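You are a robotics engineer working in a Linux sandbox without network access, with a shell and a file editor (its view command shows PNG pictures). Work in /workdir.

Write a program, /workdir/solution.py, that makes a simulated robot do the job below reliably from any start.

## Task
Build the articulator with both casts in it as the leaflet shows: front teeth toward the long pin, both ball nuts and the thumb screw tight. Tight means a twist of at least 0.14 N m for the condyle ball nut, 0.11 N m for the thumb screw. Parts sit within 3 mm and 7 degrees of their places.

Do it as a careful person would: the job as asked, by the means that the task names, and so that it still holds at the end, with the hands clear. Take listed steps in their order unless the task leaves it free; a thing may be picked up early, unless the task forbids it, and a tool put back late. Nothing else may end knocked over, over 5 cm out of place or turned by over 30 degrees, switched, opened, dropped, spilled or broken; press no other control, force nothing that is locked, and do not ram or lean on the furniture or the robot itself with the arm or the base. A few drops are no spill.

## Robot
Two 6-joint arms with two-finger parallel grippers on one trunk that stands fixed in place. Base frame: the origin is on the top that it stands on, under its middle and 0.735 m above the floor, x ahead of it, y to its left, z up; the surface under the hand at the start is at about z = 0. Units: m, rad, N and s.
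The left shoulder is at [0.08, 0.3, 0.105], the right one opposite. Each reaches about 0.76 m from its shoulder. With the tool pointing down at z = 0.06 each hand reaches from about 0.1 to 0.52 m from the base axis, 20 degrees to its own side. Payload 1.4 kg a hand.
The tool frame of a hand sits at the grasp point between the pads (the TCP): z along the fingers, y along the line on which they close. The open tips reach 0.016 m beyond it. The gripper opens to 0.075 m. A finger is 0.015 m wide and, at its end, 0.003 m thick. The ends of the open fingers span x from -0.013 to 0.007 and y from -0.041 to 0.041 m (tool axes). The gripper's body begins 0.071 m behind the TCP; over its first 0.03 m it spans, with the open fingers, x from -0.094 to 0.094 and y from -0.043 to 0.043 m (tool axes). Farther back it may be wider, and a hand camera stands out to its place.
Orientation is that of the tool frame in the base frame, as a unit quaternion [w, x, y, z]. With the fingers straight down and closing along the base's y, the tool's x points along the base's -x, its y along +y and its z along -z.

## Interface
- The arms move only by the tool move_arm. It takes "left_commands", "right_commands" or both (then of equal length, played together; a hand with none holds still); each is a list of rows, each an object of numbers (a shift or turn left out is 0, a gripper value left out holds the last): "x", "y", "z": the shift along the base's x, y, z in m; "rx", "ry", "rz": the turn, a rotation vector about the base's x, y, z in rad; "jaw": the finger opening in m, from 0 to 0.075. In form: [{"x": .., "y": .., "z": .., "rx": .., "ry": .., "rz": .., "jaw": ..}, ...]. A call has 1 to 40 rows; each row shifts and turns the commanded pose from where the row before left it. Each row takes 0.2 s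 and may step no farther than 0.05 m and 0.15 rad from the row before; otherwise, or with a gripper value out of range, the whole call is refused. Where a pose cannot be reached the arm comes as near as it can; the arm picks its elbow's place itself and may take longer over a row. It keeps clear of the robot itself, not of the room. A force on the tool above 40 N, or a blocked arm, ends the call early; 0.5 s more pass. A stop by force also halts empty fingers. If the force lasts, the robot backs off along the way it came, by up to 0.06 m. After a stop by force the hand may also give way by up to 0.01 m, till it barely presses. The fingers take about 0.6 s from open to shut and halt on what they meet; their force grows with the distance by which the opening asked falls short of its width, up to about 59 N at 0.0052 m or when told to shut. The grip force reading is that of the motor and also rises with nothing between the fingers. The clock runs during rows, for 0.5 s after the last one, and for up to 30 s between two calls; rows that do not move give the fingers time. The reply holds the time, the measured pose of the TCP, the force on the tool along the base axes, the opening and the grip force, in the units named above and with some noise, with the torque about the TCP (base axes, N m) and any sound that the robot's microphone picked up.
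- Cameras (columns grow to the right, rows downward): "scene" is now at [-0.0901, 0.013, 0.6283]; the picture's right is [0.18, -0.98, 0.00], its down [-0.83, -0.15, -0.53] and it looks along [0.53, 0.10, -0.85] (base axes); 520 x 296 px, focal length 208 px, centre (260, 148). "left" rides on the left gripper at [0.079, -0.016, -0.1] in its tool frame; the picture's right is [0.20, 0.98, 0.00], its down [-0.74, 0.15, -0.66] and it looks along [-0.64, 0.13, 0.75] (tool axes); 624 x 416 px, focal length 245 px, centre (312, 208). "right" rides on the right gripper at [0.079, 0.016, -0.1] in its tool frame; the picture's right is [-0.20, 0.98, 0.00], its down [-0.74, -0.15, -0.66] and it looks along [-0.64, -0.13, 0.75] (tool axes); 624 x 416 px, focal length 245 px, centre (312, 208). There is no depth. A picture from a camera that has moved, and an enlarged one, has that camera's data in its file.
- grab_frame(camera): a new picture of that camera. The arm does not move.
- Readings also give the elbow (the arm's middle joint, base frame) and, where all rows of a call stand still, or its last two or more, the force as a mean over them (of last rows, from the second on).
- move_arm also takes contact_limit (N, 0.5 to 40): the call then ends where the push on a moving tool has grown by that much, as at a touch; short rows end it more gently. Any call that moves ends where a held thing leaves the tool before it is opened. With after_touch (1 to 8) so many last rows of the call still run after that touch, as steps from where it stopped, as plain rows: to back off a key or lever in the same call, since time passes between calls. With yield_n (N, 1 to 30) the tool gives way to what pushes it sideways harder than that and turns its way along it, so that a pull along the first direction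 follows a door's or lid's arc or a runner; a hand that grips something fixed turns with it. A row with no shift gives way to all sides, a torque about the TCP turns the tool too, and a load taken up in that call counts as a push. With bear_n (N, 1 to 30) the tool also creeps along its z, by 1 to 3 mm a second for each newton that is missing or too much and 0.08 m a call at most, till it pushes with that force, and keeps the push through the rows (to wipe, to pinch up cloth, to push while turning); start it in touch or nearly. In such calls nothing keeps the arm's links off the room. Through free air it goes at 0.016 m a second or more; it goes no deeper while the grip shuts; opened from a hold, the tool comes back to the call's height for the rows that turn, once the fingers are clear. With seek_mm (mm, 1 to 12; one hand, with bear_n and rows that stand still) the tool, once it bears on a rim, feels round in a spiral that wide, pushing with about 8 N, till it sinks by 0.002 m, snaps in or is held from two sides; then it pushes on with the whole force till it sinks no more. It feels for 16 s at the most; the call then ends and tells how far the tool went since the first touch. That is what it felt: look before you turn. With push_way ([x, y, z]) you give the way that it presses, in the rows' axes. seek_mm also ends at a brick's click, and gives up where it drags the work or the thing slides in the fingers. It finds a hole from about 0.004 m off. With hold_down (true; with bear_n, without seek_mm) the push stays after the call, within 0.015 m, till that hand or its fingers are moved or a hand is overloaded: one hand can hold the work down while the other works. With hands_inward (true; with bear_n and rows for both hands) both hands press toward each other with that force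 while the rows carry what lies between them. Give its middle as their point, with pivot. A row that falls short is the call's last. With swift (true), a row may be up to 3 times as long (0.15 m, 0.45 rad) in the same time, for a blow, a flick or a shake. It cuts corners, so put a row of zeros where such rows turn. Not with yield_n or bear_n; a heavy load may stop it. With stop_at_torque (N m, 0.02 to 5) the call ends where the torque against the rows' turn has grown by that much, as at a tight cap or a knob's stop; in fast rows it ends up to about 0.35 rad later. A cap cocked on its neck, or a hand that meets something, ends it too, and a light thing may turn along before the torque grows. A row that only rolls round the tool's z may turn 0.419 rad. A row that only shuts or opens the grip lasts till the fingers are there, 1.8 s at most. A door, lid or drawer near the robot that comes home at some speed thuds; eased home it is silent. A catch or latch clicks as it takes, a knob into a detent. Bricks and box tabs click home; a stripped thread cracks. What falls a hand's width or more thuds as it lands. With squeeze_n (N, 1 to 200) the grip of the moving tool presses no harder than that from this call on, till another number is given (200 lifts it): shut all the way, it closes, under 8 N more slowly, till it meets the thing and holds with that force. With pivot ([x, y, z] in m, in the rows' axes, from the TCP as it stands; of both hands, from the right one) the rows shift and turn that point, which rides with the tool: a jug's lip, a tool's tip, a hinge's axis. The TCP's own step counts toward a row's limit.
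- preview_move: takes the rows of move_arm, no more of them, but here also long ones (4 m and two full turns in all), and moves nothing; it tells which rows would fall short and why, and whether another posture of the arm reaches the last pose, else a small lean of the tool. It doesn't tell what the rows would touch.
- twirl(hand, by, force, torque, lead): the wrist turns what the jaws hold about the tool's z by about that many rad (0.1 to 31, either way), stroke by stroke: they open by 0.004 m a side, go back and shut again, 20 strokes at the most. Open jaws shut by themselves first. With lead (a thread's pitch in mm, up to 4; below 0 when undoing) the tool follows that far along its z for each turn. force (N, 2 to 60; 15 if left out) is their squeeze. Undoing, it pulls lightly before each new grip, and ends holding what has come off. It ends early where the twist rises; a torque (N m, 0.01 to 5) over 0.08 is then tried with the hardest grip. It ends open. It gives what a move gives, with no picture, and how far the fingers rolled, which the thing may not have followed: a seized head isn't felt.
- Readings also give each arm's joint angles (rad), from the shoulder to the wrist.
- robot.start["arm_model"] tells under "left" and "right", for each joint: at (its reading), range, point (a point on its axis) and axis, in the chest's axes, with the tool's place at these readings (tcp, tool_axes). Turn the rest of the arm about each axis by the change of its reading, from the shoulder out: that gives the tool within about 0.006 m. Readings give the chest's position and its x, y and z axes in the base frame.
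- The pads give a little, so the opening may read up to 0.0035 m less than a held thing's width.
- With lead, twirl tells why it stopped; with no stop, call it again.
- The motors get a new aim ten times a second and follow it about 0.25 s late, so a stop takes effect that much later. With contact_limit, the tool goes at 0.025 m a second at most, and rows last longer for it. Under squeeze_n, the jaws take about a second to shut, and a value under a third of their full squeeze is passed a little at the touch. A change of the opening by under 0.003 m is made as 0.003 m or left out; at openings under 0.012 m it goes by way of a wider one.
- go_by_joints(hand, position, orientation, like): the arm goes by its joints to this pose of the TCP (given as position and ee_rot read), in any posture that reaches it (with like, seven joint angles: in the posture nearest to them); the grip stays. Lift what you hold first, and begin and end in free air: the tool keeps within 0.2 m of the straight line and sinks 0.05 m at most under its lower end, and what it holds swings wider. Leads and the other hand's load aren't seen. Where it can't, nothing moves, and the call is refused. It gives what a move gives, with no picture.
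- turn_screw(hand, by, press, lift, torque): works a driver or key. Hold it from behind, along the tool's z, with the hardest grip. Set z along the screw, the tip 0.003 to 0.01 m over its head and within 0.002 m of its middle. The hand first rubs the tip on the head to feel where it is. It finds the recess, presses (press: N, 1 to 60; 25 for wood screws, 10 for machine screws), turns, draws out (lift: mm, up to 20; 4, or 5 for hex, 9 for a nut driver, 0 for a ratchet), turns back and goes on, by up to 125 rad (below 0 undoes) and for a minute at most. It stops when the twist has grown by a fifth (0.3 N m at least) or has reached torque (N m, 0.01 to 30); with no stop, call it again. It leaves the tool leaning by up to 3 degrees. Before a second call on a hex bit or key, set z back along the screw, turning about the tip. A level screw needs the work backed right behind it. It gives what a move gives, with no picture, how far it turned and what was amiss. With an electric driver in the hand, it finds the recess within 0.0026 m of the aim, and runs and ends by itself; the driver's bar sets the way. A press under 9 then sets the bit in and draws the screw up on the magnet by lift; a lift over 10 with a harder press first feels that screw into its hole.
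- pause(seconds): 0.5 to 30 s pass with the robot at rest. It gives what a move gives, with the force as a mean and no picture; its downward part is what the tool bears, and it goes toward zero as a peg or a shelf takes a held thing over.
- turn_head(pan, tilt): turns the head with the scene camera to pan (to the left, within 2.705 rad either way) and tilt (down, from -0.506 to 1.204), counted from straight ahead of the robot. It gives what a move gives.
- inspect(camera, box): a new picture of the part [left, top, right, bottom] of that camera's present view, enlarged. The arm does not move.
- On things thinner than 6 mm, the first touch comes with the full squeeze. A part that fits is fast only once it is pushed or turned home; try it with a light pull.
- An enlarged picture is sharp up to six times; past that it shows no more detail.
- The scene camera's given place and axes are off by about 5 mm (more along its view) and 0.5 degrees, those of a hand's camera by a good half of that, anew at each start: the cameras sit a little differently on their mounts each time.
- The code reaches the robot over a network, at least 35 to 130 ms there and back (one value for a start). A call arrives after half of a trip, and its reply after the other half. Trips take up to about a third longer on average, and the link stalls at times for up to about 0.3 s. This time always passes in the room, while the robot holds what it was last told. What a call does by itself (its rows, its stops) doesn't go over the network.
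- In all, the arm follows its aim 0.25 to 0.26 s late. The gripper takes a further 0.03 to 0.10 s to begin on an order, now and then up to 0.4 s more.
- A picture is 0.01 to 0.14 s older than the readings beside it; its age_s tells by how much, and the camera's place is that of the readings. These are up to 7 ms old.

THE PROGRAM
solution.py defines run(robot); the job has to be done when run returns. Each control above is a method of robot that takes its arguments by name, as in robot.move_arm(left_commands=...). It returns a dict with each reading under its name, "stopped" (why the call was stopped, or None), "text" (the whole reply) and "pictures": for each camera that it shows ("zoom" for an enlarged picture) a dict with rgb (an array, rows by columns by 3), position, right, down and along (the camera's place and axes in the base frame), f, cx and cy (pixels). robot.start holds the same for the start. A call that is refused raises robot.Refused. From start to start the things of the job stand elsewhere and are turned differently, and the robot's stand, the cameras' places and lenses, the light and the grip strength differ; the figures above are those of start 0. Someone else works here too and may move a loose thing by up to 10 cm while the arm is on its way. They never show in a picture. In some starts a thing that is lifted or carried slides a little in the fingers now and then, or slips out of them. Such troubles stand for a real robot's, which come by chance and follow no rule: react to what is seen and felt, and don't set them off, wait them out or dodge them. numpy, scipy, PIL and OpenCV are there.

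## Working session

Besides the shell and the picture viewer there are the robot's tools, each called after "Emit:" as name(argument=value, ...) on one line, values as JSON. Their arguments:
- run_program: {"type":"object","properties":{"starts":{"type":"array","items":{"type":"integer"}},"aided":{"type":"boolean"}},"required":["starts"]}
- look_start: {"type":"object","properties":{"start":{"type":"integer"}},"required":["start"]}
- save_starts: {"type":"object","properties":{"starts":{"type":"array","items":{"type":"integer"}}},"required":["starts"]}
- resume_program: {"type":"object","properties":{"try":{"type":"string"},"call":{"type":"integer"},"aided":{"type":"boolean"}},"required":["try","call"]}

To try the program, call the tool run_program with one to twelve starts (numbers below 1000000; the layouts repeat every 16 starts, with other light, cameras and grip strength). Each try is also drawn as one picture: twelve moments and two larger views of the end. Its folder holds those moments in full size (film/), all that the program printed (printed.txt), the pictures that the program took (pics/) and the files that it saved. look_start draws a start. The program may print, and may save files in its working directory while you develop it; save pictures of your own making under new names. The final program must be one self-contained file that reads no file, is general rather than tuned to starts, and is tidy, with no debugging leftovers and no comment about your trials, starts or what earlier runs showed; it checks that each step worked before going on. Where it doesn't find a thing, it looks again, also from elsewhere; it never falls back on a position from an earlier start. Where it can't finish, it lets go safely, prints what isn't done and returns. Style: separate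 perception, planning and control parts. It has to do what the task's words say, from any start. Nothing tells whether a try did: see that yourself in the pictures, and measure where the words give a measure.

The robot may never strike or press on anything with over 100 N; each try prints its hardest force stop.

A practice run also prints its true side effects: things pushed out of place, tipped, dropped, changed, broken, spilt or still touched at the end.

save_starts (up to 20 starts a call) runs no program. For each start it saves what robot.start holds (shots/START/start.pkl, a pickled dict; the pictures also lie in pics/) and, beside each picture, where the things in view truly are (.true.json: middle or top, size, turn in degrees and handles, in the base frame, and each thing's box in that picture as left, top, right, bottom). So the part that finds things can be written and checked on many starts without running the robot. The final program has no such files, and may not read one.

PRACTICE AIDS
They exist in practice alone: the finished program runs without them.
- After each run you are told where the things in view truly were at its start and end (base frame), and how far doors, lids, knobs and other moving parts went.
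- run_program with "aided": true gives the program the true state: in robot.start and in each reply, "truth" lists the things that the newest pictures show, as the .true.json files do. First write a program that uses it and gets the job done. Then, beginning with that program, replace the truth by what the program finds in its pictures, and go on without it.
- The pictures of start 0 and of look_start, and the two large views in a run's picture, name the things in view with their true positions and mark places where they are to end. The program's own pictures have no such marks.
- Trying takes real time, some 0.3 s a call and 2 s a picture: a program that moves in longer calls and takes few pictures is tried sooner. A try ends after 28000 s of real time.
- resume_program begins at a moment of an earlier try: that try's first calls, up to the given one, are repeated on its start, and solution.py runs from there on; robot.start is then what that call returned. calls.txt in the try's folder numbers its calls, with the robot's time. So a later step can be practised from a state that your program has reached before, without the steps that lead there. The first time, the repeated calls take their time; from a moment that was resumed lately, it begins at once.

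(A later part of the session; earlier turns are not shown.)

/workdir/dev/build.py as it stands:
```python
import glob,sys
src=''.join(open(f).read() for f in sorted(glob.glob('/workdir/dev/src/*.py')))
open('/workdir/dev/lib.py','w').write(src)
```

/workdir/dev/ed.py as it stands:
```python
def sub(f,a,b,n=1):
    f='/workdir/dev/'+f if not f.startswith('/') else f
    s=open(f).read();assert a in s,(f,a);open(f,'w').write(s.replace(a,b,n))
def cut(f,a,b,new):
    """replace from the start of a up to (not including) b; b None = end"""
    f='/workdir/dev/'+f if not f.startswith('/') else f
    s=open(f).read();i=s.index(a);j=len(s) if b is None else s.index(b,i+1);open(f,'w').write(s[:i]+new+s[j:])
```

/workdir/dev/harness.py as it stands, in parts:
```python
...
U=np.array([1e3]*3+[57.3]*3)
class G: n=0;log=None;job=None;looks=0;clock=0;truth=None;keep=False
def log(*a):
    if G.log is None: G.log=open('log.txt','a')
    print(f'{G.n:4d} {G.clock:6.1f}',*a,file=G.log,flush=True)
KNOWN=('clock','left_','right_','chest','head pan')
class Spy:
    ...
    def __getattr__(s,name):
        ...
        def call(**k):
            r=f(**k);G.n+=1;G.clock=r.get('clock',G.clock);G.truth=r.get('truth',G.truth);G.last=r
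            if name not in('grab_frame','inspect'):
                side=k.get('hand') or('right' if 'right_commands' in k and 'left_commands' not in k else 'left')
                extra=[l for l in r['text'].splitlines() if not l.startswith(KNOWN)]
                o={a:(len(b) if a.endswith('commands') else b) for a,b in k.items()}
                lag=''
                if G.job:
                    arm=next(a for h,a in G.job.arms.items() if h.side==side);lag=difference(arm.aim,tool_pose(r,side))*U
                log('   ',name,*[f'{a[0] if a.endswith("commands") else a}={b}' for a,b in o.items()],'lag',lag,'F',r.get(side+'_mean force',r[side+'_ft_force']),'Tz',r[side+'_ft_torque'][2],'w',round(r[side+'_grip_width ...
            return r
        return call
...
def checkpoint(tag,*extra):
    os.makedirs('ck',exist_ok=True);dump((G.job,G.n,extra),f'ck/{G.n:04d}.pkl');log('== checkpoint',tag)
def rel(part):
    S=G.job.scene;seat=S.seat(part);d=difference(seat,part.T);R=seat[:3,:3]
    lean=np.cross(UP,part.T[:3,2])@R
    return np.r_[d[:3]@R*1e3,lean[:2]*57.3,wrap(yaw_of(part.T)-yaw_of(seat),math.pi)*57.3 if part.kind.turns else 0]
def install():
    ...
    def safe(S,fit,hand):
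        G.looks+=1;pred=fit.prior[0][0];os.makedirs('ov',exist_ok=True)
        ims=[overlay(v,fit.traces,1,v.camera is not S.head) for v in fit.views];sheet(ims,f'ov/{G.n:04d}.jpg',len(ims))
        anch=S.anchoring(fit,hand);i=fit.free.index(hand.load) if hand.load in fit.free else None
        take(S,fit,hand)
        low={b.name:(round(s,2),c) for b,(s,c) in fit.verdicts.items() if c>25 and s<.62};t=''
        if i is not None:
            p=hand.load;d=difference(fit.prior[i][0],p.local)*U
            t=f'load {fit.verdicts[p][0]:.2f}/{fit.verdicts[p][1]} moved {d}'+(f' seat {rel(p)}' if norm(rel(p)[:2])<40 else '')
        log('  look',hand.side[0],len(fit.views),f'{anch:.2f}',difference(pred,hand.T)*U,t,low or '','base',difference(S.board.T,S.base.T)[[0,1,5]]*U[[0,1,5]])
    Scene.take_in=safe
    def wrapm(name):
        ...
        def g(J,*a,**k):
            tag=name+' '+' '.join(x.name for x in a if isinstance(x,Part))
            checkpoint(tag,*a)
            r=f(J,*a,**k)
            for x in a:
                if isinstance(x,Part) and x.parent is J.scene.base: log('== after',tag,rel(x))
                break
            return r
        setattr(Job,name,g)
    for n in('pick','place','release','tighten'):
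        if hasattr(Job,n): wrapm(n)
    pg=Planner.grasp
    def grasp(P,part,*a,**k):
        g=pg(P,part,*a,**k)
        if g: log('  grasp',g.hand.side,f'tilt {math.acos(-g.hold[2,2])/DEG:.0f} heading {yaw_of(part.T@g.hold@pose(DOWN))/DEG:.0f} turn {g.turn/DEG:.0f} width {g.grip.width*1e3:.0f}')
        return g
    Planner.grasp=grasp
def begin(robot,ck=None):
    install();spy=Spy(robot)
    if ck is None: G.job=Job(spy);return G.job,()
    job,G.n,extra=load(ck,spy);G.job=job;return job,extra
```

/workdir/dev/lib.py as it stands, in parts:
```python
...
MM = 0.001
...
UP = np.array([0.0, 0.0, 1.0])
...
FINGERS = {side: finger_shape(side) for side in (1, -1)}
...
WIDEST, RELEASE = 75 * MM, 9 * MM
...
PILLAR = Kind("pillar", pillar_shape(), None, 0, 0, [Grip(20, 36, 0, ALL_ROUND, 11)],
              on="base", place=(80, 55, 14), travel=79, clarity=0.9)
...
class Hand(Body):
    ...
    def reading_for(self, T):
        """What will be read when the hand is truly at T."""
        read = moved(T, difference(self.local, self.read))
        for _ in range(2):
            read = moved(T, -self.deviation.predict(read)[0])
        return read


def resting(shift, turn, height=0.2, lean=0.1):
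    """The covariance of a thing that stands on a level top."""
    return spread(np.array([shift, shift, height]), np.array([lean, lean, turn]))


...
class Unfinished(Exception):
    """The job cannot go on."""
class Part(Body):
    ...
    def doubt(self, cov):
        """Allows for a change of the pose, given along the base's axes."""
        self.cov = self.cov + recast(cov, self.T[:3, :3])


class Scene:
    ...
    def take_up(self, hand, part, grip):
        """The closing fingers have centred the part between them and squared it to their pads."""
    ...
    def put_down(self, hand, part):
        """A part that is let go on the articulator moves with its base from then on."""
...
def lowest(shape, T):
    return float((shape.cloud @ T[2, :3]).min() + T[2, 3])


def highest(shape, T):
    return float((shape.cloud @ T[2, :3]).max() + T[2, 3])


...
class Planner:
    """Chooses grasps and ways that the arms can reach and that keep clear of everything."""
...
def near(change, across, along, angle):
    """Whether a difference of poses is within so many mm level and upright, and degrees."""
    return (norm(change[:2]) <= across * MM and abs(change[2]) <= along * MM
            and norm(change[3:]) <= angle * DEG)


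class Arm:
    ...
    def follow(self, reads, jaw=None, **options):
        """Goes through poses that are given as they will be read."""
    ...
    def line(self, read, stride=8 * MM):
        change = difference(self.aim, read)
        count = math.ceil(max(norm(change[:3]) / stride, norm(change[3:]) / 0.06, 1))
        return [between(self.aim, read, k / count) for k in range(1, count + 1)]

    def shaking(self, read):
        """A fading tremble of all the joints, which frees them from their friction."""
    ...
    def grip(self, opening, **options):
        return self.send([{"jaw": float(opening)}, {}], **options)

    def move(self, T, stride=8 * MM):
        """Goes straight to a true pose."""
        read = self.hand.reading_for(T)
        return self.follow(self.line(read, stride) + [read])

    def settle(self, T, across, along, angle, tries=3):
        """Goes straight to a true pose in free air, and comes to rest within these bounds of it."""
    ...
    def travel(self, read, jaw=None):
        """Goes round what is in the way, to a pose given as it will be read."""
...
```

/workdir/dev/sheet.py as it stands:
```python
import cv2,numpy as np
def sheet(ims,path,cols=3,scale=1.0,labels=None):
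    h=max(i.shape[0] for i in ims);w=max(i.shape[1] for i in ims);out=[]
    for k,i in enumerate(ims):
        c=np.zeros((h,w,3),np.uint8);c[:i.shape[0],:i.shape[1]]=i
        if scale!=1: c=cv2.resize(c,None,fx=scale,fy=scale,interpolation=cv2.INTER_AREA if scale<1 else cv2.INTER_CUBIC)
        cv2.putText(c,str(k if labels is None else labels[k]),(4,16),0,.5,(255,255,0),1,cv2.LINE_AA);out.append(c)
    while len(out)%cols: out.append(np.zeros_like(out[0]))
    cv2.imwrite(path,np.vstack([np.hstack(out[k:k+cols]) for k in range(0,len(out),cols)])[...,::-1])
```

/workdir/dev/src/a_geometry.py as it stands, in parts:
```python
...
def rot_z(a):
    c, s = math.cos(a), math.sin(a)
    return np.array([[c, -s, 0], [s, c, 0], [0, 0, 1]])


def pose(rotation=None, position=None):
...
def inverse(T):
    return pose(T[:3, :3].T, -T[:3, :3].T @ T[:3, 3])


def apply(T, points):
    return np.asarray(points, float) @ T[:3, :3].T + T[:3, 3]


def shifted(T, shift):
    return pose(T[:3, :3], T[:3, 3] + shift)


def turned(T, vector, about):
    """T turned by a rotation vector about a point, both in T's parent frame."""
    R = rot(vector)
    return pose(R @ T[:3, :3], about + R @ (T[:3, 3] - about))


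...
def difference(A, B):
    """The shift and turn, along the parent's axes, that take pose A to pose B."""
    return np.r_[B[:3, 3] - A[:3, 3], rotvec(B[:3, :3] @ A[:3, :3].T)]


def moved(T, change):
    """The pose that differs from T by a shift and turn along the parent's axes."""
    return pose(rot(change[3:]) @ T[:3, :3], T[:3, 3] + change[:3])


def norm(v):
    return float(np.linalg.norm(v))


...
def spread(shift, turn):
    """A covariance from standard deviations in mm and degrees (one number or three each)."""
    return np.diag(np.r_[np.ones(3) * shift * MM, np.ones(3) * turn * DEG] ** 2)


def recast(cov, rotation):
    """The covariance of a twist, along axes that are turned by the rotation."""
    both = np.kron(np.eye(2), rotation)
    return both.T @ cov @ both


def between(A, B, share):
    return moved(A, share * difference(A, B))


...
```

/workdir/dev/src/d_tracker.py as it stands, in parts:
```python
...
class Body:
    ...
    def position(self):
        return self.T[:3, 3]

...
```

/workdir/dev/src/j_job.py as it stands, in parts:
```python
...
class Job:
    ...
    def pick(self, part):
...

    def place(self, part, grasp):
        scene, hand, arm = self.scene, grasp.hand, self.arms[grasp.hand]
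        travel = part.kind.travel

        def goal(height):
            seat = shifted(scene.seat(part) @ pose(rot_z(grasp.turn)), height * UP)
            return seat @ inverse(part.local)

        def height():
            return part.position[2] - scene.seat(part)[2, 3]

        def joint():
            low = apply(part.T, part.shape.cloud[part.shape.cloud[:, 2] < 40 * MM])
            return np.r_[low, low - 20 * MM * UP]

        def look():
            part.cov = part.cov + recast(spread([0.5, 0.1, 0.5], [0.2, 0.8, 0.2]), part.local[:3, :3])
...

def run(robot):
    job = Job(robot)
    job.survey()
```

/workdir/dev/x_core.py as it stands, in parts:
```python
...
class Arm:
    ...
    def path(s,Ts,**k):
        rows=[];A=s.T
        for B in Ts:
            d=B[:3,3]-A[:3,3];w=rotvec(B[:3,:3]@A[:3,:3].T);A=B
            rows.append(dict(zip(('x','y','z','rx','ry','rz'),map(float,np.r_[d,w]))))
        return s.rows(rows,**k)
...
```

```bash
cd /workdir/runs/011_start0; cut -c1-230 log.txt
```

```text
   1    4.4     move_arm l=19 lag [-0.2 -0.8  0.2 -0.1  0.1  0.3] F [1.0, 1.2, 1.5] Tz 0.05 w 75.0 0.0  left joints allow a turn about the tool's z of: [2.094, -2.094]
   2    7.0     move_arm r=10 lag [1.4 1.7 0.9 0.2 0.4 0.2] F [2.2, 0.8, 2.4] Tz -0.08 w 75.0 0.1  right joints allow a turn about the tool's z of: [2.094, -2.094]
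   3    8.1     turn_head pan=0.2 tilt=1.0 lag [-0.3 -0.9  0.2 -0.1  0.1  0.3] F [1.0, 0.4, 0.3] Tz 0.02 w 75.0 0.0  
  14   17.4     move_arm r=18 lag [ 1.2 -1.5  0.7 -0.1  0.2 -0.3] F [0.2, -0.5, -0.5] Tz 0.02 w 75.0 0.0  right joints allow a turn about the tool's z of: [2.094, -2.094]
  15   17.4   look r 1 0.88 [ 4.7 -7.1 -1.2 -1.8  0.2  2. ]  {'lower plate': (0.58, 28)} base [ 0.3 -0.3 -0. ]
  16   20.2     move_arm r=9 lag [ 0.8  0.8  0.7 -0.2 -0.1  0.5] F [0.7, 1.0, -0.2] Tz 0.02 w 75.0 0.0  right joints allow a turn about the tool's z of: [2.269, -2.269]
  17   20.2   look r 1 0.90 [-0.8  0.6  0.2  0.3  0.   0.4]   base [-0.4  0.   0. ]
  18   24.0     move_arm r=14 lag [-2.4  0.7  0.1 -0.2  0.3  0.2] F [-1.3, 1.2, -0.7] Tz -0.01 w 75.0 0.0  right joints allow a turn about the tool's z of: [2.094, -2.094]
  19   28.8     move_arm l=21 lag [ 1.6 -1.3 -0.8 -0.2 -0.3  0.1] F [1.2, 0.3, 0.9] Tz 0.02 w 75.0 0.1  left joints allow a turn about the tool's z of: [2.094, -2.094]
  20   28.8   look l 1 0.94 [  0.8 -15.8  -1.   -1.8  -2.1  -1.1]   base [-0.3  0.2 -0.1]
  21   31.4     move_arm l=8 lag [ 1.7 -1.9 -0.5  0.3 -0.3 -0.1] F [0.8, -1.5, 1.1] Tz 0.03 w 75.0 0.0  left joints allow a turn about the tool's z of: [2.269, -2.269]
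  22   31.4   look l 1 0.92 [-1.4  1.7  1.2  0.1 -0.7 -0.4]   base [-0.3  0.2 -0.1]
  23   33.8     move_arm l=7 lag [-2.  -1.1 -0.9  0.2  0.   0.3] F [-2.2, -2.3, -3.1] Tz 0.06 w 75.0 0.1  left joints allow a turn about the tool's z of: [2.094, -2.094]
  24   33.8   look l 1 0.92 [-1.   2.5 -0.2  0.1 -0.3 -0. ]   base [-0.5  0.1 -0. ]
  24   33.8 == checkpoint pick pillar
  24   33.8   grasp left tilt 25 heading 26 turn 300 width 20
  25   36.5     move_arm l=8 lag [-0.2  0.3  1.7  0.1 -0.2  0.1] F [0.8, -0.4, 1.0] Tz 0.01 w 33.6 0.0  left joints allow a turn about the tool's z of: [2.094, -2.094]
  27   36.5   look l 2 0.95 [-1.7  0.8  1.9  0.4  0.2  0.1]   base [-0.4  0.4 -0.1]
  28   38.2     move_arm l=4 lag [-1.2  0.5  1.4  0.2 -0.4  0. ] F [-0.1, -0.1, 0.2] Tz -0.02 w 33.6 0.0  left joints allow a turn about the tool's z of: [2.094, -2.094]
  29   41.4     move_arm l=13 lag [-0.8 -0.5 -0.2  0.2  0.1  0.1] F [-0.9, -0.35, -0.34] Tz -0.05 w 33.6 0.0  left joints allow a turn about the tool's z of: [2.094, -2.094]
  31   41.4   look l 2 0.94 [-0.2  0.7 -0.4 -0.1  0.1 -0. ]   base [-0.5  0.5 -0.1]
  32   44.4     move_arm l=10 lag [-0.4 -0.4 -0.4 -0.3 -0.1 -0.1] F [-0.79, -0.77, -0.82] Tz 0.01 w 33.6 0.0  left joints allow a turn about the tool's z of: [2.094, -2.094]
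  34   44.4   look l 2 0.95 [ 0.  -0.3  0.1 -0.   0.   0. ]   base [-0.5  0.6 -0.1]
  35   46.3     move_arm squeeze_n=40.0 l=2 lag [ 0.3  0.1  0.2  0.1  0.  -0.1] F [-1.43, -0.7, -0.04] Tz -0.01 w 17.9 34.1  left joints allow a turn about the tool's z of: [2.094, -2.094]
  36   47.9     move_arm l=5 lag [-0.3 -0.8 -3.6 -0.2  0.5 -0. ] F [-1.3, 0.4, -0.5] Tz 0.01 w 17.9 34.1  left joints allow a turn about the tool's z of: [2.094, -2.094]
  38   47.9   look l 2 0.94 [-0.5  0.8  0.  -0.1  0.   0.2] load 0.99/209 moved [-0.5 -0.   0.4 -0.  -0.8 -0.1]  base [-0.6  0.4 -0.1]
  38   47.9 == checkpoint place pillar
  39   54.1     move_arm l=26 lag [-0.2  1.   0.8  0.1  0.2 -0.1] F [-5.9, 5.04, -4.67] Tz 0.0 w 17.9 33.9  left joints allow a turn about the tool's z of: [2.094, -2.094]
  42   54.1   look l 3 0.97 [ 2.4 -0.7 -0.7  0.4 -0.1  0.2] load 0.96/227 moved [-0.  -0.   0.2  0.1  0.3 -0.1] seat [ 1.9  0.8 93.   0.6  0.5  0. ]  base [ 0.  -0.5  0.1]
  43   57.5     move_arm l=11 lag [ 0.3 -0.3 -2.9  0.4  0.3 -0.1] F [3.37, -2.28, 1.24] Tz 0.01 w 17.9 33.9  left joints allow a turn about the tool's z of: [2.094, -2.094]
  44   60.0     move_arm l=10 lag [-1.3  0.5  1.3 -0.  -0.1  0.1] F [0.5, -0.23, 0.1] Tz 0.03 w 17.9 33.8  left joints allow a turn about the tool's z of: [2.094, -2.094]
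  45   62.6     move_arm l=10 lag [-0.   0.7 -2.  -0.   0.2 -0.1] F [3.36, -2.29, 1.69] Tz 0.0 w 17.9 34.0  left joints allow a turn about the tool's z of: [2.094, -2.094]
  48   62.6   look l 3 0.97 [ 0.1 -0.2 -0.1  0.1 -0.  -0. ] load 0.98/225 moved [-0.2  0.1  0.2  0.1  0.3 -0.1] seat [-0.4  0.5 79.3  0.1  0.6  0. ]  base [ 0.  -0.6  0.1]
  49   65.7     move_arm l=10 lag [-0.7  0.4 -1.1  0.2  0.   0.1] F [3.68, -2.88, 2.02] Tz 0.04 w 17.9 33.8  left joints allow a turn about the tool's z of: [2.094, -2.094]
  50   68.2     move_arm l=10 lag [ 0.3  1.3  0.1  0.   0.2 -0.1] F [-0.82, 0.24, -0.97] Tz 0.04 w 17.9 33.9  left joints allow a turn about the tool's z of: [2.094, -2.094]
  51   70.8     move_arm l=10 lag [-0.4 -0.5  0.  -0.1 -0.1  0.1] F [2.73, -1.98, 0.87] Tz 0.0 w 17.9 34.0  left joints allow a turn about the tool's z of: [2.094, -2.094]
  54   70.8   look l 3 0.97 [-0.3 -0.  -0.1  0.  -0.  -0. ] load 0.96/224 moved [ 0.  -0.   0.   0.1  0.1 -0.1] seat [-0.7 -0.8 81.7 -0.   0.1  0. ]  base [ 0.1 -0.5  0.1]
  55   73.9     move_arm l=10 lag [ 0.1 -0.   0.1  0.1 -0.  -0.1] F [-1.27, 0.69, -1.25] Tz 0.01 w 17.9 33.9  left joints allow a turn about the tool's z of: [2.094, -2.094]
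  58   73.9   look l 3 0.97 [-0.5 -0.6  0.2  0.   0.  -0.1] load 0.96/225 moved [-0.1 -0.   0.1  0.  -0.2 -0.1] seat [-0.5 -0.8 81.8 -0.1 -0.1  0. ]  base [ 0.1 -0.5  0.1]
  59   77.0     move_arm l=10 lag [-0.1  0.9  1.2  0.2  0.3  0.1] F [-1.83, 0.97, -1.58] Tz 0.0 w 17.9 34.2  left joints allow a turn about the tool's z of: [2.094, -2.094]
  60   79.5     move_arm l=10 lag [-0.5 -0.1 -1.4  0.  -0.   0.1] F [4.03, -2.85, 1.84] Tz 0.03 w 17.9 34.2  left joints allow a turn about the tool's z of: [2.094, -2.094]
  61   82.1     move_arm l=10 lag [-0.5 -0.1  1.5  0.  -0.2 -0. ] F [0.31, -0.44, -0.54] Tz 0.01 w 17.9 33.6  left joints allow a turn about the tool's z of: [2.094, -2.094]
  64   82.1   look l 3 0.97 [ 0.5  0.5 -0.  -0.   0.   0.1] load 0.96/227 moved [ 0.  -0.  -0.2 -0.2 -0.1 -0.1] seat [-0.3  0.5 83.2  0.  -0.1  0. ]  base [ 0.1 -0.6  0.1]
  65   84.0     move_arm l=4 lag [-0.4 -0.4 -0.3  0.3  0.3  0. ] F [2.1, -1.3, 0.9] Tz -0.01 w 17.9 33.6  left joints allow a turn about the tool's z of: [2.094, -2.094]
  68   84.0   look l 3 0.97 [ 0.1  0.3 -0.1  0.   0.  -0. ] load 0.97/226 moved [-0.1  0.   0.2 -0.  -0.1 -0.2] seat [-0.7  0.8 75.2  0.2  0.2  0. ]  base [ 0.  -0.6  0.1]
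  69   88.0     move_arm l=15 lag [-0.  -0.3 -0.8 -0.1  0.   0.1] F [1.96, -1.24, 0.35] Tz 0.0 w 17.9 34.0  left joints allow a turn about the tool's z of: [2.094, -2.094]
  72   88.0   look l 3 0.97 [ 0.3  0.4  0.   0.  -0.  -0.1] load 0.97/222 moved [ 0.1  0.   0.1 -0.   0.4 -0.2] seat [-0.1 -0.2 49.5 -0.   0.5  0. ]  base [ 0.1 -0.5 -0. ]
  73   92.1     move_arm l=15 lag [ 0.3 -0.2 -1.1 -0.1  0.1 -0.1] F [1.99, -1.43, 0.14] Tz -0.01 w 17.9 33.8  left joints allow a turn about the tool's z of: [2.094, -2.094]
  76   92.1   look l 3 0.97 [ 0.3  0.6  0.1  0.  -0.   0. ] load 0.99/217 moved [-0.  -0.   0.2  0.2  0.1 -0.4] seat [ 0.2  0.1 23.4 -0.3  0.3  0. ]  base [ 0.1 -0.5 -0. ]
  77   95.8     move_arm l=13 lag [ 0.2 -0.2  0.8 -0.2  0.   0. ] F [-3.23, 2.22, -1.72] Tz 0.01 w 17.9 33.8  left joints allow a turn about the tool's z of: [2.094, -2.094]
  80   95.8   look l 3 0.97 [ 0.2  0.6  0.3 -0.   0.   0. ] load 1.00/204 moved [ 0.  -0.   0.2 -0.   0.2 -0.1] seat [ 0.1 -0.3  6.  -0.1  0.3  0. ]  base [ 0.1 -0.3 -0. ]
  81   99.3     move_arm l=12 lag [ 0.4 -0.   2.2 -0.1 -0.2 -0.1] F [-3.85, 2.73, -1.55] Tz -0.03 w 17.9 34.2  left joints allow a turn about the tool's z of: [2.094, -2.094]
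  84   99.3   look l 3 0.96 [ 0.2  0.2 -0.2 -0.   0.  -0.1] load 0.99/202 moved [0.  0.  0.1 0.  0.2 0. ] seat [ 0.3 -0.3  0.1 -0.2  0.4  0. ]  base [ 0.1 -0.3 -0. ]
  84   99.3 == checkpoint release pillar
  85  100.5     move_arm l=1 lag [ 0.6  0.4  0.4 -0.2  0.1 -0. ] F [-0.1, 0.1, -0.6] Tz -0.01 w 17.9 33.5  left joints allow a turn about the tool's z of: [2.094, -2.094]
  86  101.5     move_arm l=2 lag [ 0.6 -0.3  0.5 -0.2 -0.1 -0. ] F [-0.22, 0.1, -0.36] Tz -0.01 w 29.1 0.1  left joints allow a turn about the tool's z of: [2.094, -2.094]
  87  103.7     move_arm l=8 lag [ 1.1 -0.9  1.9 -0.2 -0.4  0. ] F [-1.5, 2.1, -1.1] Tz -0.03 w 29.1 0.1  left joints allow a turn about the tool's z of: [2.094, -2.094]
  90  103.7   look l 3 0.97 [-0.2  0.   0.3 -0.  -0.1  0. ]   base [ 0.1 -0.4  0. ]
  90  103.7 == after release pillar [-0.1 -0.5  0.2  0.1  0.4  0. ]
  90  103.7 == after place pillar [-0.1 -0.5  0.2  0.1  0.4  0. ]
  90  103.7 == checkpoint pick pillar
  90  103.7   grasp left tilt 20 heading 21 turn 315 width 20
  91  109.7     move_arm l=23 lag [ 0.8 -0.6  3.2  0.2 -0.4 -0.2] F [2.8, -0.1, 0.3] Tz 0.01 w 33.9 0.0  left joints allow a turn about the tool's z of: [2.269, -2.094]
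  93  109.7   look l 2 0.95 [ 0.1 -0.3  0.3 -0.   0.1 -0.1]   base [ 0.3 -0.4  0. ]
  94  111.5     move_arm l=4 lag [ 0.2 -0.8  4.1  0.3 -0.5  0.1] F [0.6, -0.1, 0.7] Tz 0.01 w 33.9 0.0  left joints allow a turn about the tool's z of: [2.269, -2.094]
  95  114.7     move_arm l=13 lag [ 0.9  0.4  2.1  0.1 -0.6 -0. ] F [-0.55, -0.44, -0.13] Tz 0.05 w 33.9 0.1  left joints allow a turn about the tool's z of: [2.269, -2.094]
  97  114.7   look l 2 0.96 [ 0.2 -0.2 -0.3 -0.1 -0.  -0. ]   base [ 0.2 -0.1  0. ]
  98  117.7     move_arm l=10 lag [ 0.6 -0.1  0.9  0.  -0.1 -0.2] F [0.11, -0.06, -0.29] Tz -0.04 w 33.9 0.0  left joints allow a turn about the tool's z of: [2.269, -2.094]
  99  120.2     move_arm l=10 lag [-0.   0.1 -0.1 -0.2 -0.1  0. ] F [0.25, -0.08, 0.16] Tz 0.03 w 33.9 0.0  left joints allow a turn about the tool's z of: [2.269, -2.094]
 101  120.2   look l 2 0.96 [ 0.2  0.3 -0.2 -0.  -0.  -0. ]   base [0.1 0.  0. ]
 102  122.3     move_arm squeeze_n=40.0 l=2 lag [ 0.1  0.3 -0.   0.1  0.1  0.3] F [-1.03, -0.29, -0.02] Tz 0.07 w 17.9 34.4  left joints allow a turn about the tool's z of: [2.269, -2.094]
 103  123.8     move_arm l=5 lag [-1.4 -0.2 -3.4 -0.2  0.5 -0.1] F [-0.2, -0.5, -1.0] Tz 0.01 w 17.9 34.3  left joints allow a turn about the tool's z of: [2.269, -2.094]
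 105  123.8   look l 2 0.96 [ 0.2 -0.2 -0.1 -0.   0.1 -0.1] load 1.00/208 moved [-0.5 -0.1 -0.1  0.1 -0.7 -0.1]  base [-0.  -0.1  0. ]
 105  123.8 == checkpoint place pillar
 106  129.0     move_arm l=20 lag [0.6 1.9 1.  0.  0.1 0.1] F [-3.12, 1.48, -2.12] Tz 0.01 w 17.9 33.8  left joints allow a turn about the tool's z of: [2.094, -1.92]
 109  129.0   look l 3 0.97 [ 0.1  1.1  1.7 -0.   0.2 -0. ] load 0.99/227 moved [-0.2  0.   0.8  0.3  0.8 -0.1] seat [ 0.4  3.2 95.2 -0.   1.2  0. ]  base [ 0.1 -0.2  0.1]
 110  132.3     move_arm l=11 lag [-0.6  0.5 -2.6  0.3  0.3  0.1] F [2.53, -1.01, 0.62] Tz -0.01 w 17.9 34.6  left joints allow a turn about the tool's z of: [2.094, -1.92]
 111  134.9     move_arm l=10 lag [-0.5  0.4  0.1  0.2  0.3  0.2] F [-0.23, 0.41, -0.57] Tz 0.05 w 17.9 34.0  left joints allow a turn about the tool's z of: [2.094, -1.92]
 112  137.5     move_arm l=10 lag [ 0.4 -0.2  0.   0.  -0.2 -0.2] F [-1.29, 0.23, -0.85] Tz -0.01 w 17.9 34.6  left joints allow a turn about the tool's z of: [2.094, -1.92]
 115  137.5   look l 3 0.96 [-0.1  0.2  0.4 -0.1  0.  -0.1] load 0.98/222 moved [-0.   0.1  0.1  0.   0.4 -0.1] seat [ 0.2 -0.4 81.7 -0.   0.4  0. ]  base [ 0.1 -0.2  0.1]
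 116  140.6     move_arm l=10 lag [-0.6  0.9 -1.8 -0.2  0.5 -0.1] F [-0.46, 0.72, -1.13] Tz 0.03 w 17.9 34.3  left joints allow a turn about the tool's z of: [2.094, -1.92]
 117  143.2     move_arm l=10 lag [-0.  -0.9 -0.5 -0.2 -0.1  0.1] F [2.44, -0.85, 0.65] Tz -0.03 w 17.9 34.4  left joints allow a turn about the tool's z of: [2.094, -1.92]
 118  145.8     move_arm l=10 lag [-0.2  0.6  0.5  0.2 -0.1  0. ] F [0.31, -0.28, -0.2] Tz 0.0 w 17.9 34.2  left joints allow a turn about the tool's z of: [2.094, -1.92]
 121  145.8   look l 3 0.97 [-0.3 -0.8  0.2  0.   0.  -0.2] load 0.99/222 moved [-0.1  0.   0.1  0.   0.1 -0.1] seat [-0.7 -0.4 81.8  0.2  0.1  0. ]  base [ 0.2 -0.1  0.1]
 122  149.0     move_arm l=10 lag [-0.1  0.8  0.2 -0.   0.1 -0.1] F [0.51, 0.01, -0.48] Tz -0.03 w 17.9 34.5  left joints allow a turn about the tool's z of: [2.094, -1.92]
 123  151.6     move_arm l=10 lag [ 0.  -0.6 -0.   0.  -0.2  0.1] F [-1.04, 0.88, -1.65] Tz -0.01 w 17.9 34.0  left joints allow a turn about the tool's z of: [2.094, -1.92]
 124  154.1     move_arm l=10 lag [ 0.4 -0.3  0.2  0.   0.  -0.2] F [-0.56, 0.45, -1.02] Tz -0.02 w 17.9 34.0  left joints allow a turn about the tool's z of: [2.094, -1.92]
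 127  154.1   look l 3 0.96 [ 0.3  0.7 -0.  -0.  -0.   0.1] load 0.99/219 moved [ 0.  -0.   0.  -0.   0.1 -0.2] seat [ 0.5  0.2 81.5 -0.1  0.2  0. ]  base [ 0.1 -0.1  0.1]
 128  157.4     move_arm l=10 lag [ 0.2  0.5 -0.3  0.1 -0.   0.2] F [1.79, -0.91, 1.1] Tz 0.0 w 17.9 34.4  left joints allow a turn about the tool's z of: [2.094, -1.92]
 129  160.0     move_arm l=10 lag [ 0.4  0.4  0.9 -0.1 -0.  -0.1] F [1.86, -0.67, 1.0] Tz 0.0 w 17.9 34.6  left joints allow a turn about the tool's z of: [2.094, -1.92]
 130  162.6     move_arm l=10 lag [ 0.4  0.5 -1.2  0.1  0.2  0. ] F [1.01, -0.5, 0.11] Tz -0.03 w 17.9 34.6  left joints allow a turn about the tool's z of: [2.094, -1.92]
 133  162.6   look l 3 0.96 [-0.3 -0.1 -0.  -0.  -0.  -0. ] load 0.98/219 moved [ 0.   0.   0.1 -0.   0.2 -0.2] seat [-0.2  0.3 80.2  0.   0.4  0. ]  base [ 0.1 -0.1  0.1]
 134  164.8     move_arm l=4 lag [-0.  -0.  -1.8  0.   0.1  0.1] F [0.3, 1.0, -1.4] Tz -0.01 w 17.9 34.7  left joints allow a turn about the tool's z of: [2.094, -1.92]
 137  164.8   look l 3 0.97 [ 0.2  0.   0.2  0.  -0.  -0. ] load 0.99/219 moved [-0.1 -0.  -0.  -0.  -0.2 -0.1] seat [-0.3  0.3 71.3  0.   0.5  0. ]  base [ 0.1 -0.   0. ]
 138  169.1     move_arm l=15 lag [-0.1  0.1  1.3 -0.1 -0.2 -0.1] F [-2.75, 1.39, -1.91] Tz 0.01 w 17.9 33.8  left joints allow a turn about the tool's z of: [2.094, -1.92]
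 141  169.1   look l 3 0.96 [-0.1  0.1  0.1 -0.  -0.   0. ] load 0.99/215 moved [ 0.  -0.1 -0.2 -0.  -0.4 -0.1] seat [-0.4  0.2 47.7 -0.2 -0.6  0. ]  base [ 0.1 -0.1  0.1]
 142  173.2     move_arm l=14 lag [ 0.  -0.4  1.4 -0.2 -0.2  0. ] F [-2.68, 1.22, -1.78] Tz 0.02 w 17.9 34.4  left joints allow a turn about the tool's z of: [2.094, -1.92]
 145  173.2   look l 3 0.96 [ 0.2  0.6 -0.1 -0.  -0.   0. ] load 1.00/214 moved [ 0.1 -0.  -0.1 -0.2 -0.   0.1] seat [ 0.1 -0.3 24.  -0.1 -0.2  0. ]  base [ 0.1 -0.  -0. ]
 146  177.1     move_arm l=13 lag [ 0.3 -0.   0.3 -0.  -0.3 -0. ] F [-0.47, 0.35, -0.73] Tz -0.01 w 17.9 34.2  left joints allow a turn about the tool's z of: [2.094, -1.92]
 149  177.1   look l 3 0.96 [ 0.3  0.1 -0.   0.  -0.   0. ] load 0.99/203 moved [ 0.1 -0.  -0.1 -0.  -0.1  0. ] seat [ 0.  -0.   5.7  0.1 -0.3  0. ]  base [ 0.2  0.1 -0.1]
 150  180.8     move_arm l=12 lag [ 0.4 -0.3  2.   0.1 -0.2  0. ] F [0.52, 0.6, 1.23] Tz -0.01 w 17.9 34.3  left joints allow a turn about the tool's z of: [2.094, -1.92]
 153  180.8   look l 3 0.96 [ 0.   0.2  0.3 -0.1  0.   0. ] load 1.00/203 moved [-0.  -0.   0.1  0.   0.1  0.1] seat [ 0.2 -0.   0.3  0.1 -0.4  0. ]  base [ 0.2  0.  -0.1]
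 153  180.8 == checkpoint release pillar
 154  182.3     move_arm l=1 lag [ 0.5  0.   0.1  0.  -0.   0.1] F [0.4, -0.5, -0.6] Tz 0.03 w 17.9 34.5  left joints allow a turn about the tool's z of: [2.094, -1.92]
 155  183.5     move_arm l=2 lag [ 1.3 -0.2  0.4 -0.2 -0.3  0. ] F [2.15, -1.15, 0.55] Tz 0.01 w 28.8 0.1  left joints allow a turn about the tool's z of: [2.094, -1.92]
 156  185.7     move_arm l=8 lag [ 0.9 -0.3 -0.8 -0.1 -0.2  0. ] F [-2.2, 1.3, -2.0] Tz 0.01 w 28.8 0.2  left joints allow a turn about the tool's z of: [2.094, -1.92]
 159  185.7   look l 3 0.98 [-0.1  0.4  0.3 -0.  -0.  -0.1]   base [ 0.2  0.  -0. ]
 159  185.7 == after release pillar [ 0.3 -0.   0.3 -0.1  0.3  0. ]
 159  185.7 == after place pillar [ 0.3 -0.   0.3 -0.1  0.3  0. ]
 159  185.7 == checkpoint pick cross bar
 159  185.7   grasp left tilt 30 heading 84 turn 180 width 24
 160  193.3     move_arm l=31 lag [ 0.  -1.2  6.3  0.7 -0.4 -0.2] F [0.3, -0.5, 1.4] Tz 0.0 w 37.8 0.1  left joints allow a turn about the tool's z of: [3.665, -0.524]
 162  193.3   look l 2 0.96 [-1.9 -1.7  2.6 -1.6  0.8  0.2]   base [-0.4  0.1  0.1]
 163  195.0     move_arm l=4 lag [ 0.1 -1.7  3.8  0.1 -0.2  0.2] F [-0.7, 0.5, 0.3] Tz 0.0 w 37.8 0.0  left joints allow a turn about the tool's z of: [3.665, -0.524]
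 164  197.8     move_arm l=11 lag [ 0.2 -0.2  1.6  0.6 -0.   0.2] F [-3.08, 0.04, -0.63] Tz 0.0 w 37.8 0.0  left joints allow a turn about the tool's z of: [3.665, -0.524]
 166  197.8   look l 2 0.95 [-0.1  0.4 -0.1 -0.   0.   0.1]   base [-0.5  0.1  0.1]
 167  200.7     move_arm l=10 lag [ 0.6  0.2  1.4  0.1 -0.  -0. ] F [-0.08, -0.09, -0.2] Tz -0.02 w 37.8 0.1  left joints allow a turn about the tool's z of: [3.665, -0.524]
 168  203.3     move_arm l=10 lag [-0.2 -1.2 -1.   0.2  0.1 -0.2] F [3.67, -0.2, 0.58] Tz 0.0 w 37.8 0.2  left joints allow a turn about the tool's z of: [3.665, -0.524]
 169  205.9     move_arm l=10 lag [ 0.6 -0.1  0.4  0.   0.  -0. ] F [-0.96, -0.1, -0.26] Tz -0.01 w 37.8 0.0  left joints allow a turn about the tool's z of: [3.665, -0.524]
 171  205.9   look l 2 0.96 [ 0.1 -0.1  0.1  0.   0.  -0.1]   base [-0.5  0.   0. ]
 172  207.8     move_arm squeeze_n=40.0 l=2 lag [ 0.1 -0.1  0.2  0.1 -0.  -0.2] F [0.0, -0.17, 0.04] Tz 0.0 w 23.5 34.6  left joints allow a turn about the tool's z of: [3.665, -0.524]
 173  209.4     move_arm l=5 lag [-1.7 -0.4 -7.  -0.   1.1 -0. ] F [-1.0, 0.8, -1.6] Tz -0.03 w 23.5 34.0  left joints allow a turn about the tool's z of: [3.665, -0.524]
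 175  209.4   look l 2 0.92 [-0.2  0.1  0.1  0.   0.  -0. ] load 0.97/376 moved [ 0.2  0.2 -0.5  0.7  0.   0.5]  base [-0.6 -0.3  0.1]
 175  209.4 == checkpoint place cross bar
 176  218.6     move_arm l=40 lag [ 6.8 62.9 18.5 10.5  6.7 35.6] F [-1.3, 0.0, -1.7] Tz 0.02 w 23.5 34.1  left joints allow a turn about the tool's z of: [1.396, -2.793]
 177  221.6     move_arm l=12 lag [-0.3  2.7  0.1  0.4  0.4  0.2] F [0.0, 0.4, -1.8] Tz 0.02 w 23.5 34.3  left joints allow a turn about the tool's z of: [0.873, -3.316]
 180  221.6   look l 3 0.96 [ 0.1 -0.6  0.9 -0.4 -0.2 -0.1] load 0.99/586 moved [ 0.2 -0.2 -0.4  0.2  0.1 -0.2] seat [-0.9  2.4 34.8  0.4  0.5  0.1]  base [-0.1 -0.3  0. ]
 181  225.2     move_arm l=11 lag [-0.   1.  -3.1  0.5  0.7  0.1] F [3.11, -1.55, 0.58] Tz 0.06 w 23.5 33.6  left joints allow a turn about the tool's z of: [0.873, -3.316]
 182  227.8     move_arm l=10 lag [-0.7  0.9 -1.7  0.3  0.5  0.2] F [-0.53, 0.26, -1.18] Tz 0.0 w 23.5 34.0  left joints allow a turn about the tool's z of: [0.873, -3.316]
 183  230.3     move_arm l=10 lag [-0.1 -0.6 -0.5  0.   0.  -0.1] F [2.39, -0.46, -0.13] Tz -0.04 w 23.5 34.0  left joints allow a turn about the tool's z of: [0.873, -3.316]
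 186  230.3   look l 3 0.95 [ 0.  -0.4  0.1 -0.  -0.  -0.1] load 0.98/576 moved [ 0.   0.1 -0.1 -0.  -0.  -0.1] seat [-0.3 -0.6 21.8  0.2  0.1 -0.1]  base [-0.2 -0.3 -0. ]
 187  233.8     move_arm l=10 lag [ 0.1  0.4 -0.1 -0.1 -0.1 -0.1] F [1.57, -1.17, -0.5] Tz -0.01 w 23.5 33.9  left joints allow a turn about the tool's z of: [0.873, -3.316]
 190  233.8   look l 3 0.96 [-0.5 -0.6 -0.  -0.   0.  -0.1] load 0.99/575 moved [-0.  0.  0.  0. -0. -0.] seat [-0.7  0.2 22.1  0.1  0.1 -0.1]  base [-0.2 -0.2 -0. ]
 191  237.2     move_arm l=10 lag [-0.5 -0.   0.3  0.2 -0.   0.3] F [2.55, -0.88, 0.46] Tz -0.02 w 23.5 33.9  left joints allow a turn about the tool's z of: [0.873, -3.316]
 192  239.7     move_arm l=10 lag [-0.3  0.1 -0.  -0.1 -0.  -0.1] F [1.44, -0.32, -0.07] Tz -0.03 w 23.5 33.4  left joints allow a turn about the tool's z of: [0.873, -3.316]
 195  239.7   look l 3 0.96 [-0.1 -0.   0.1  0.  -0.  -0. ] load 0.98/575 moved [ 0. -0. -0. -0.  0.  0.] seat [-0.7  0.3 22.2  0.1 -0.  -0.2]  base [-0.2 -0.2 -0. ]
 196  243.2     move_arm l=10 lag [-1.   0.2  0.6  0.1  0.3 -0.1] F [-0.43, 0.29, -1.01] Tz 0.0 w 23.5 33.6  left joints allow a turn about the tool's z of: [0.873, -3.316]
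 197  245.7     move_arm l=10 lag [ 1.6  0.3 -0.4  0.  -0.2 -0. ] F [-0.52, -0.1, -1.35] Tz -0.02 w 23.5 34.3  left joints allow a turn about the tool's z of: [0.873, -3.316]
 198  248.3     move_arm l=10 lag [-0.3  0.1 -0.   0.  -0.1  0. ] F [2.76, -0.88, 0.51] Tz -0.01 w 23.5 34.6  left joints allow a turn about the tool's z of: [0.873, -3.316]
 201  248.3   look l 3 0.96 [-0.  -0.2 -0.4  0.  -0.  -0. ] load 0.99/575 moved [ 0.  0. -0. -0.  0. -0.] seat [-0.5  0.1 22.1  0.2 -0.  -0. ]  base [-0.2 -0.2 -0. ]
 202  250.5     move_arm l=4 lag [-0.1 -0.7  0.4 -0.2 -0.  -0. ] F [2.6, -0.3, 0.1] Tz 0.02 w 23.5 34.3  left joints allow a turn about the tool's z of: [0.873, -3.316]
 205  250.5   look l 3 0.96 [ 0.2  0.2  0.3 -0.   0.   0. ] load 0.99/577 moved [-0.  -0.  -0.  -0.1 -0.1  0.1] seat [-0.8  0.2 14.9  0.2 -0.2 -0.1]  base [-0.2 -0.2  0. ]
 206  254.2     move_arm l=11 lag [-0.5 -0.5  1.  -0.2 -0.1  0.2] F [3.23, -1.11, 0.45] Tz -0.01 w 23.5 34.3  left joints allow a turn about the tool's z of: [0.873, -3.316]
 209  254.2   look l 3 0.96 [ 0.1  0.4 -0.2 -0.  -0.   0. ] load 0.98/536 moved [ 0.  -0.1 -0.2  0.  -0.3  0.1] seat [-0.5  0.5  5.8 -0.4 -0.2  0.1]  base [-0.1 -0.3  0. ]
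 210  258.2     move_arm l=12 lag [ 0.6 -0.6  2.6 -0.2 -0.3  0.1] F [-1.67, 0.38, -0.37] Tz 0.01 w 23.5 33.9  left joints allow a turn about the tool's z of: [0.873, -3.316]
 213  258.2   look l 3 0.96 [-0.4 -0.6  0.1 -0.  -0.  -0.1] load 0.98/530 moved [-0.   0.   0.1 -0.1  0.3 -0. ] seat [-0.5 -0.3  0.3 -0.2 -0.5  0.1]  base [-0.1 -0.3 -0. ]
 213  258.2 == checkpoint release cross bar
 214  259.8     move_arm l=1 lag [-0.7 -1.4  1.2 -0.2 -0.2  0. ] F [7.4, -2.6, 0.6] Tz -0.03 w 23.5 34.0  left joints allow a turn about the tool's z of: [0.873, -3.316]
 215  260.9     move_arm l=2 lag [-0.4 -0.7  1.1 -0.2  0.  -0. ] F [-0.6, -0.11, -1.1] Tz -0.02 w 33.3 0.0  left joints allow a turn about the tool's z of: [0.873, -3.316]
 216  262.3     move_arm l=4 lag [ 0.2 -0.9  2.9 -0.3 -0.3  0. ] F [-0.7, 0.9, -1.0] Tz -0.01 w 33.3 0.1  left joints allow a turn about the tool's z of: [0.873, -3.316]
 219  262.3   look l 3 0.97 [ 0.2  0.4 -0.2 -0.   0.   0. ]   base [-0.1 -0.3 -0. ]
 219  262.3 == after release cross bar [-0.4  0.   0.1 -0.1 -0.6  0.2]
 219  262.3 == after place cross bar [-0.4  0.   0.1 -0.1 -0.6  0.2]
 219  262.3 == checkpoint end
```

```bash
cd /workdir/dev; python3 - <<'E'
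from ed import *
sub('harness.py',"KNOWN=('clock','left_','right_','chest','head pan')","KNOWN=('clock','left_','right_','chest','head pan','left joints allow','right joints allow')")
cut('harness.py',"                log('   ',name,","            return r","""                log('  ',name.replace('move_arm','m'),*[f'{a[0] if a.endswith("commands") else a[:7]}={b}' for a,b in o.items()],V(lag) if G.job else '','F',V(r.get(side+'_mean force',r[side+'_ft_force']),0),'T',r[side+'_ft_torque'][2],'w',round(r[side+'_grip_width']*1e3,1),round(r[side+'_grip_force']),r['stopped'] or '',' | '.join(extra)[:400])
""")
sub('harness.py',"KNOWN=","def V(v,d=1): return '['+' '.join(f'{x:.{d}f}'.replace('0.','.',1) if abs(x)<.95 and d else f'{x:.{d}f}' for x in v)+']'\nKNOWN=")
sub('harness.py',"""moved {d}'+(f' seat {rel(p)}'""","""mv {norm(d[:3]):.1f},{norm(d[3:]):.1f}'+(f' seat {V(rel(p))}'""")
sub('harness.py',"difference(pred,hand.T)*U,t,low or '','base',difference(S.board.T,S.base.T)[[0,1,5]]*U[[0,1,5]])","V(difference(pred,hand.T)[:3]*1e3),t,low or '',*(['base',V(b)] if norm(b:=difference(S.board.T,S.base.T)[[0,1,5]]*U[[0,1,5]])>1.2 else []))")
sub('harness.py',"log('== after',tag,rel(x))","log('== after',tag,V(rel(x)))")
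sub('harness.py',"print(f'{G.n:4d} {G.clock:6.1f}'","print(f'{G.n} {G.clock:.0f}s'")
sub('harness.py',"    for n in('pick','place','release','tighten'):","    for n in('pick','place','tighten'):")
cut('src/j_job.py','    def place(self, part, grasp):','def run(robot)','''    def place(self, part, grasp):
        fitting = Fitting(self.scene, self.arms[grasp.hand], part, grasp)
        fitting.arrive()
        fitting.enter()
        fitting.lower()
        fitting.release()


''')
open('src/i_fit.py','w').write('''

class Fitting:
    """Brings the part that an arm holds down onto its seat."""

    HOVER = 3 * MM

    def __init__(self, scene, arm, part, grasp):
        self.scene, self.arm, self.hand = scene, arm, arm.hand
        self.part, self.grasp, self.travel = part, grasp, part.kind.travel

    def goal(self, height):
        """The hand's true pose with the part so high above its seat."""
        seat = self.scene.seat(self.part) @ pose(rot_z(self.grasp.turn))
        return shifted(seat, height * UP) @ inverse(self.part.local)

    def height(self):
        return self.part.position[2] - self.scene.seat(self.part)[2, 3]

    def joint(self):
        cloud = self.part.shape.cloud
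        low = apply(self.part.T, cloud[cloud[:, 2] < 40 * MM])
        return np.r_[low, low - 20 * MM * UP]

    def look(self):
        part = self.part
        part.cov = part.cov + recast(spread([0.5, 0.1, 0.5], [0.2, 0.8, 0.2]), part.local[:3, :3])
        self.scene.base.doubt(resting(0.5, 0.3, 0.01, 0.01))
        return self.scene.look(self.hand, self.joint, overhead=True)

    def arrive(self):
        self.arm.travel(self.hand.reading_for(self.goal(self.travel + Planner.ARRIVAL)))
        self.look()

    def align(self):
        height = self.travel + self.HOVER
        for k in range(4):
            self.arm.settle(self.goal(height), 0.6, 1.6, 0.6)
            self.look()
            if near(difference(self.hand.T, self.goal(height)), 0.7 + 0.1 * k, 2.2, 0.9):
                break

    def enter(self):
        arm, hand = self.arm, self.hand
        for _ in range(4):
            self.align()
            arm.move(shifted(hand.T, (self.travel - 5 * MM - self.height()) * UP), 3 * MM)
            if self.height() > self.travel - 2.5 * MM:
                arm.follow(arm.shaking(arm.aim))
            self.look()
            if self.height() < self.travel - 2 * MM:
                return
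            arm.move(shifted(hand.T, 4 * MM * UP))
        raise Unfinished(f"the {self.part.name} doesn't go on")

    def lower(self):
        arm, hand = self.arm, self.hand
        while (before := self.height()) > 16 * MM:
            read = hand.reading_for(self.goal(max(6 * MM, before - 30 * MM)))
            arm.follow(arm.line(read, 5 * MM) + arm.shaking(read))
            self.look()
            if self.height() > before - 3 * MM:
                raise Unfinished(f"the {self.part.name} jams")
        read = hand.reading_for(shifted(hand.T, -(self.height() + 2 * MM) * UP))
        arm.follow(arm.line(read, 3 * MM) + arm.shaking(read))
        self.look()

    def release(self):
        scene, arm, hand, part = self.scene, self.arm, self.hand, self.part
        arm.follow([between(arm.aim, hand.read, 0.7)])
        arm.grip(min(WIDEST, self.grasp.grip.width + RELEASE))
        scene.put_down(hand, part)
        top = highest(part.shape, part.T) + (20 * MM if part.kind is PILLAR else 0)
        arm.move(shifted(hand.T, (top + 10 * MM - lowest(FINGERS[1], hand.T)) * UP))
        scene.look(hand, part.cloud, overhead=True)
        part.fitted = True
''')
E
cat > ../solution.py <<'E'
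import sys; sys.path.insert(0,'/workdir/dev')
from harness import *
def run(robot):
    J,_=begin(robot,'/workdir/runs/011_start0/ck/0219.pkl');S=J.scene
    p=S.parts[3];g=J.pick(p);hand=g.hand;arm=J.arms[hand]
    F=Fitting(S,arm,p,g);F.arrive();F.align();checkpoint('aligned',p,g)
    for k in range(3):
        arm.follow([shifted(arm.aim,-3*MM*UP)]*2);log('h',V(rel(p)))
    arm.follow(arm.shaking(arm.aim));F.look();checkpoint('down',p,g)
    for k in range(3):
        T=hand.T;axis=S.seat(p)[:3,3];base=moved(T,difference(hand.read,arm.aim))
        arm.follow([hand.reading_for(turned(base,-a*UP,axis)) for a in np.linspace(.1,.6,6)]);F.look()
        arm.grip(.029);S.put_down(hand,p)
        arm.follow([hand.reading_for(turned(T,-a*UP,axis)) for a in np.linspace(.5,0,6)]);S.look(hand,p.cloud,True);log('nut',V(rel(p)))
        arm.grip(0,squeeze_n=20);S.take_up(hand,p,g.grip);arm.follow([shifted(arm.aim,-2*MM*UP)])
    checkpoint('end',p,g)
E
python3 build.py; python3 -c "import harness"
```

```text
(no output)
```

Emit:
resume_program(try="011_start0", call=219)

```text
start 0: the program ran to its end; ended at 344 s after 74 calls; force stops 0; side effects: art ball is still touched; picture: runs/012_start0/film.png
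truly, at the start (base frame, m): pillar middle [0.317, 0.446, 0.038], turned -96.0 degrees; pillar middle [0.311, 0.391, 0.038], turned -96.0 degrees; cross bar middle [0.494, 0.353, 0.021], turned -96.0 degrees; incisal table middle [0.246, -0.17, 0.014], turned -96.0 degrees; lower mounting plate middle [0.305, 0.321, 0.015], turned -96.0 degrees; lower cast middle [0.383, 0.223, 0.025], turned -96.0 degrees; wax bite middle [0.473, 0.215, 0.014], turned -96.0 degrees; upper cast middle [0.288, 0.222, 0.029], turned -96.0 degrees; upper mounting plate middle [0.468, -0.087, 0.021], turned -96.0 degrees; upper arm middle [0.378, -0.239, 0.025], turned -96.0 degrees; incisal pin middle [0.236, -0.281, 0.064], turned -96.0 degrees; condyle ball nut middle [0.405, 0.422, 0.023], turned -96.0 degrees; condyle ball nut middle [0.4, 0.367, 0.023], turned -96.0 degrees; thumb screw middle [0.24, -0.23, 0.038], turned -96.0 degrees; articulator base middle [0.361, 0.074, 0.055], turned -96.0 degrees; articulator work board middle [0.366, 0.074, 0.019], turned -96.0 degrees
truly, at the end (base frame, m): pillar middle [0.425, 0.012, 0.052], turned -152.0 degrees; pillar middle [0.436, 0.122, 0.052], turned -134.0 degrees; cross bar middle [0.43, 0.068, 0.086], turned 85.0 degrees; incisal table middle [0.246, -0.17, 0.014], turned -96.0 degrees; lower cast middle [0.383, 0.223, 0.025], turned -96.0 degrees; wax bite middle [0.473, 0.215, 0.014], turned -96.0 degrees; upper cast middle [0.288, 0.222, 0.029], turned -96.0 degrees; upper mounting plate middle [0.468, -0.087, 0.021], turned -96.0 degrees; upper arm middle [0.378, -0.239, 0.025], turned -96.0 degrees; incisal pin middle [0.236, -0.281, 0.064], turned -96.0 degrees; condyle ball nut middle [0.425, 0.013, 0.112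], turned 119.0 degrees; thumb screw middle [0.24, -0.23, 0.038], turned -96.0 degrees; articulator base middle [0.361, 0.074, 0.055], turned -95.0 degrees; articulator work board middle [0.366, 0.074, 0.019], turned -96.0 degrees; leaflet middle [0.635, 0.067, 0.133], turned -96.0 degrees
```

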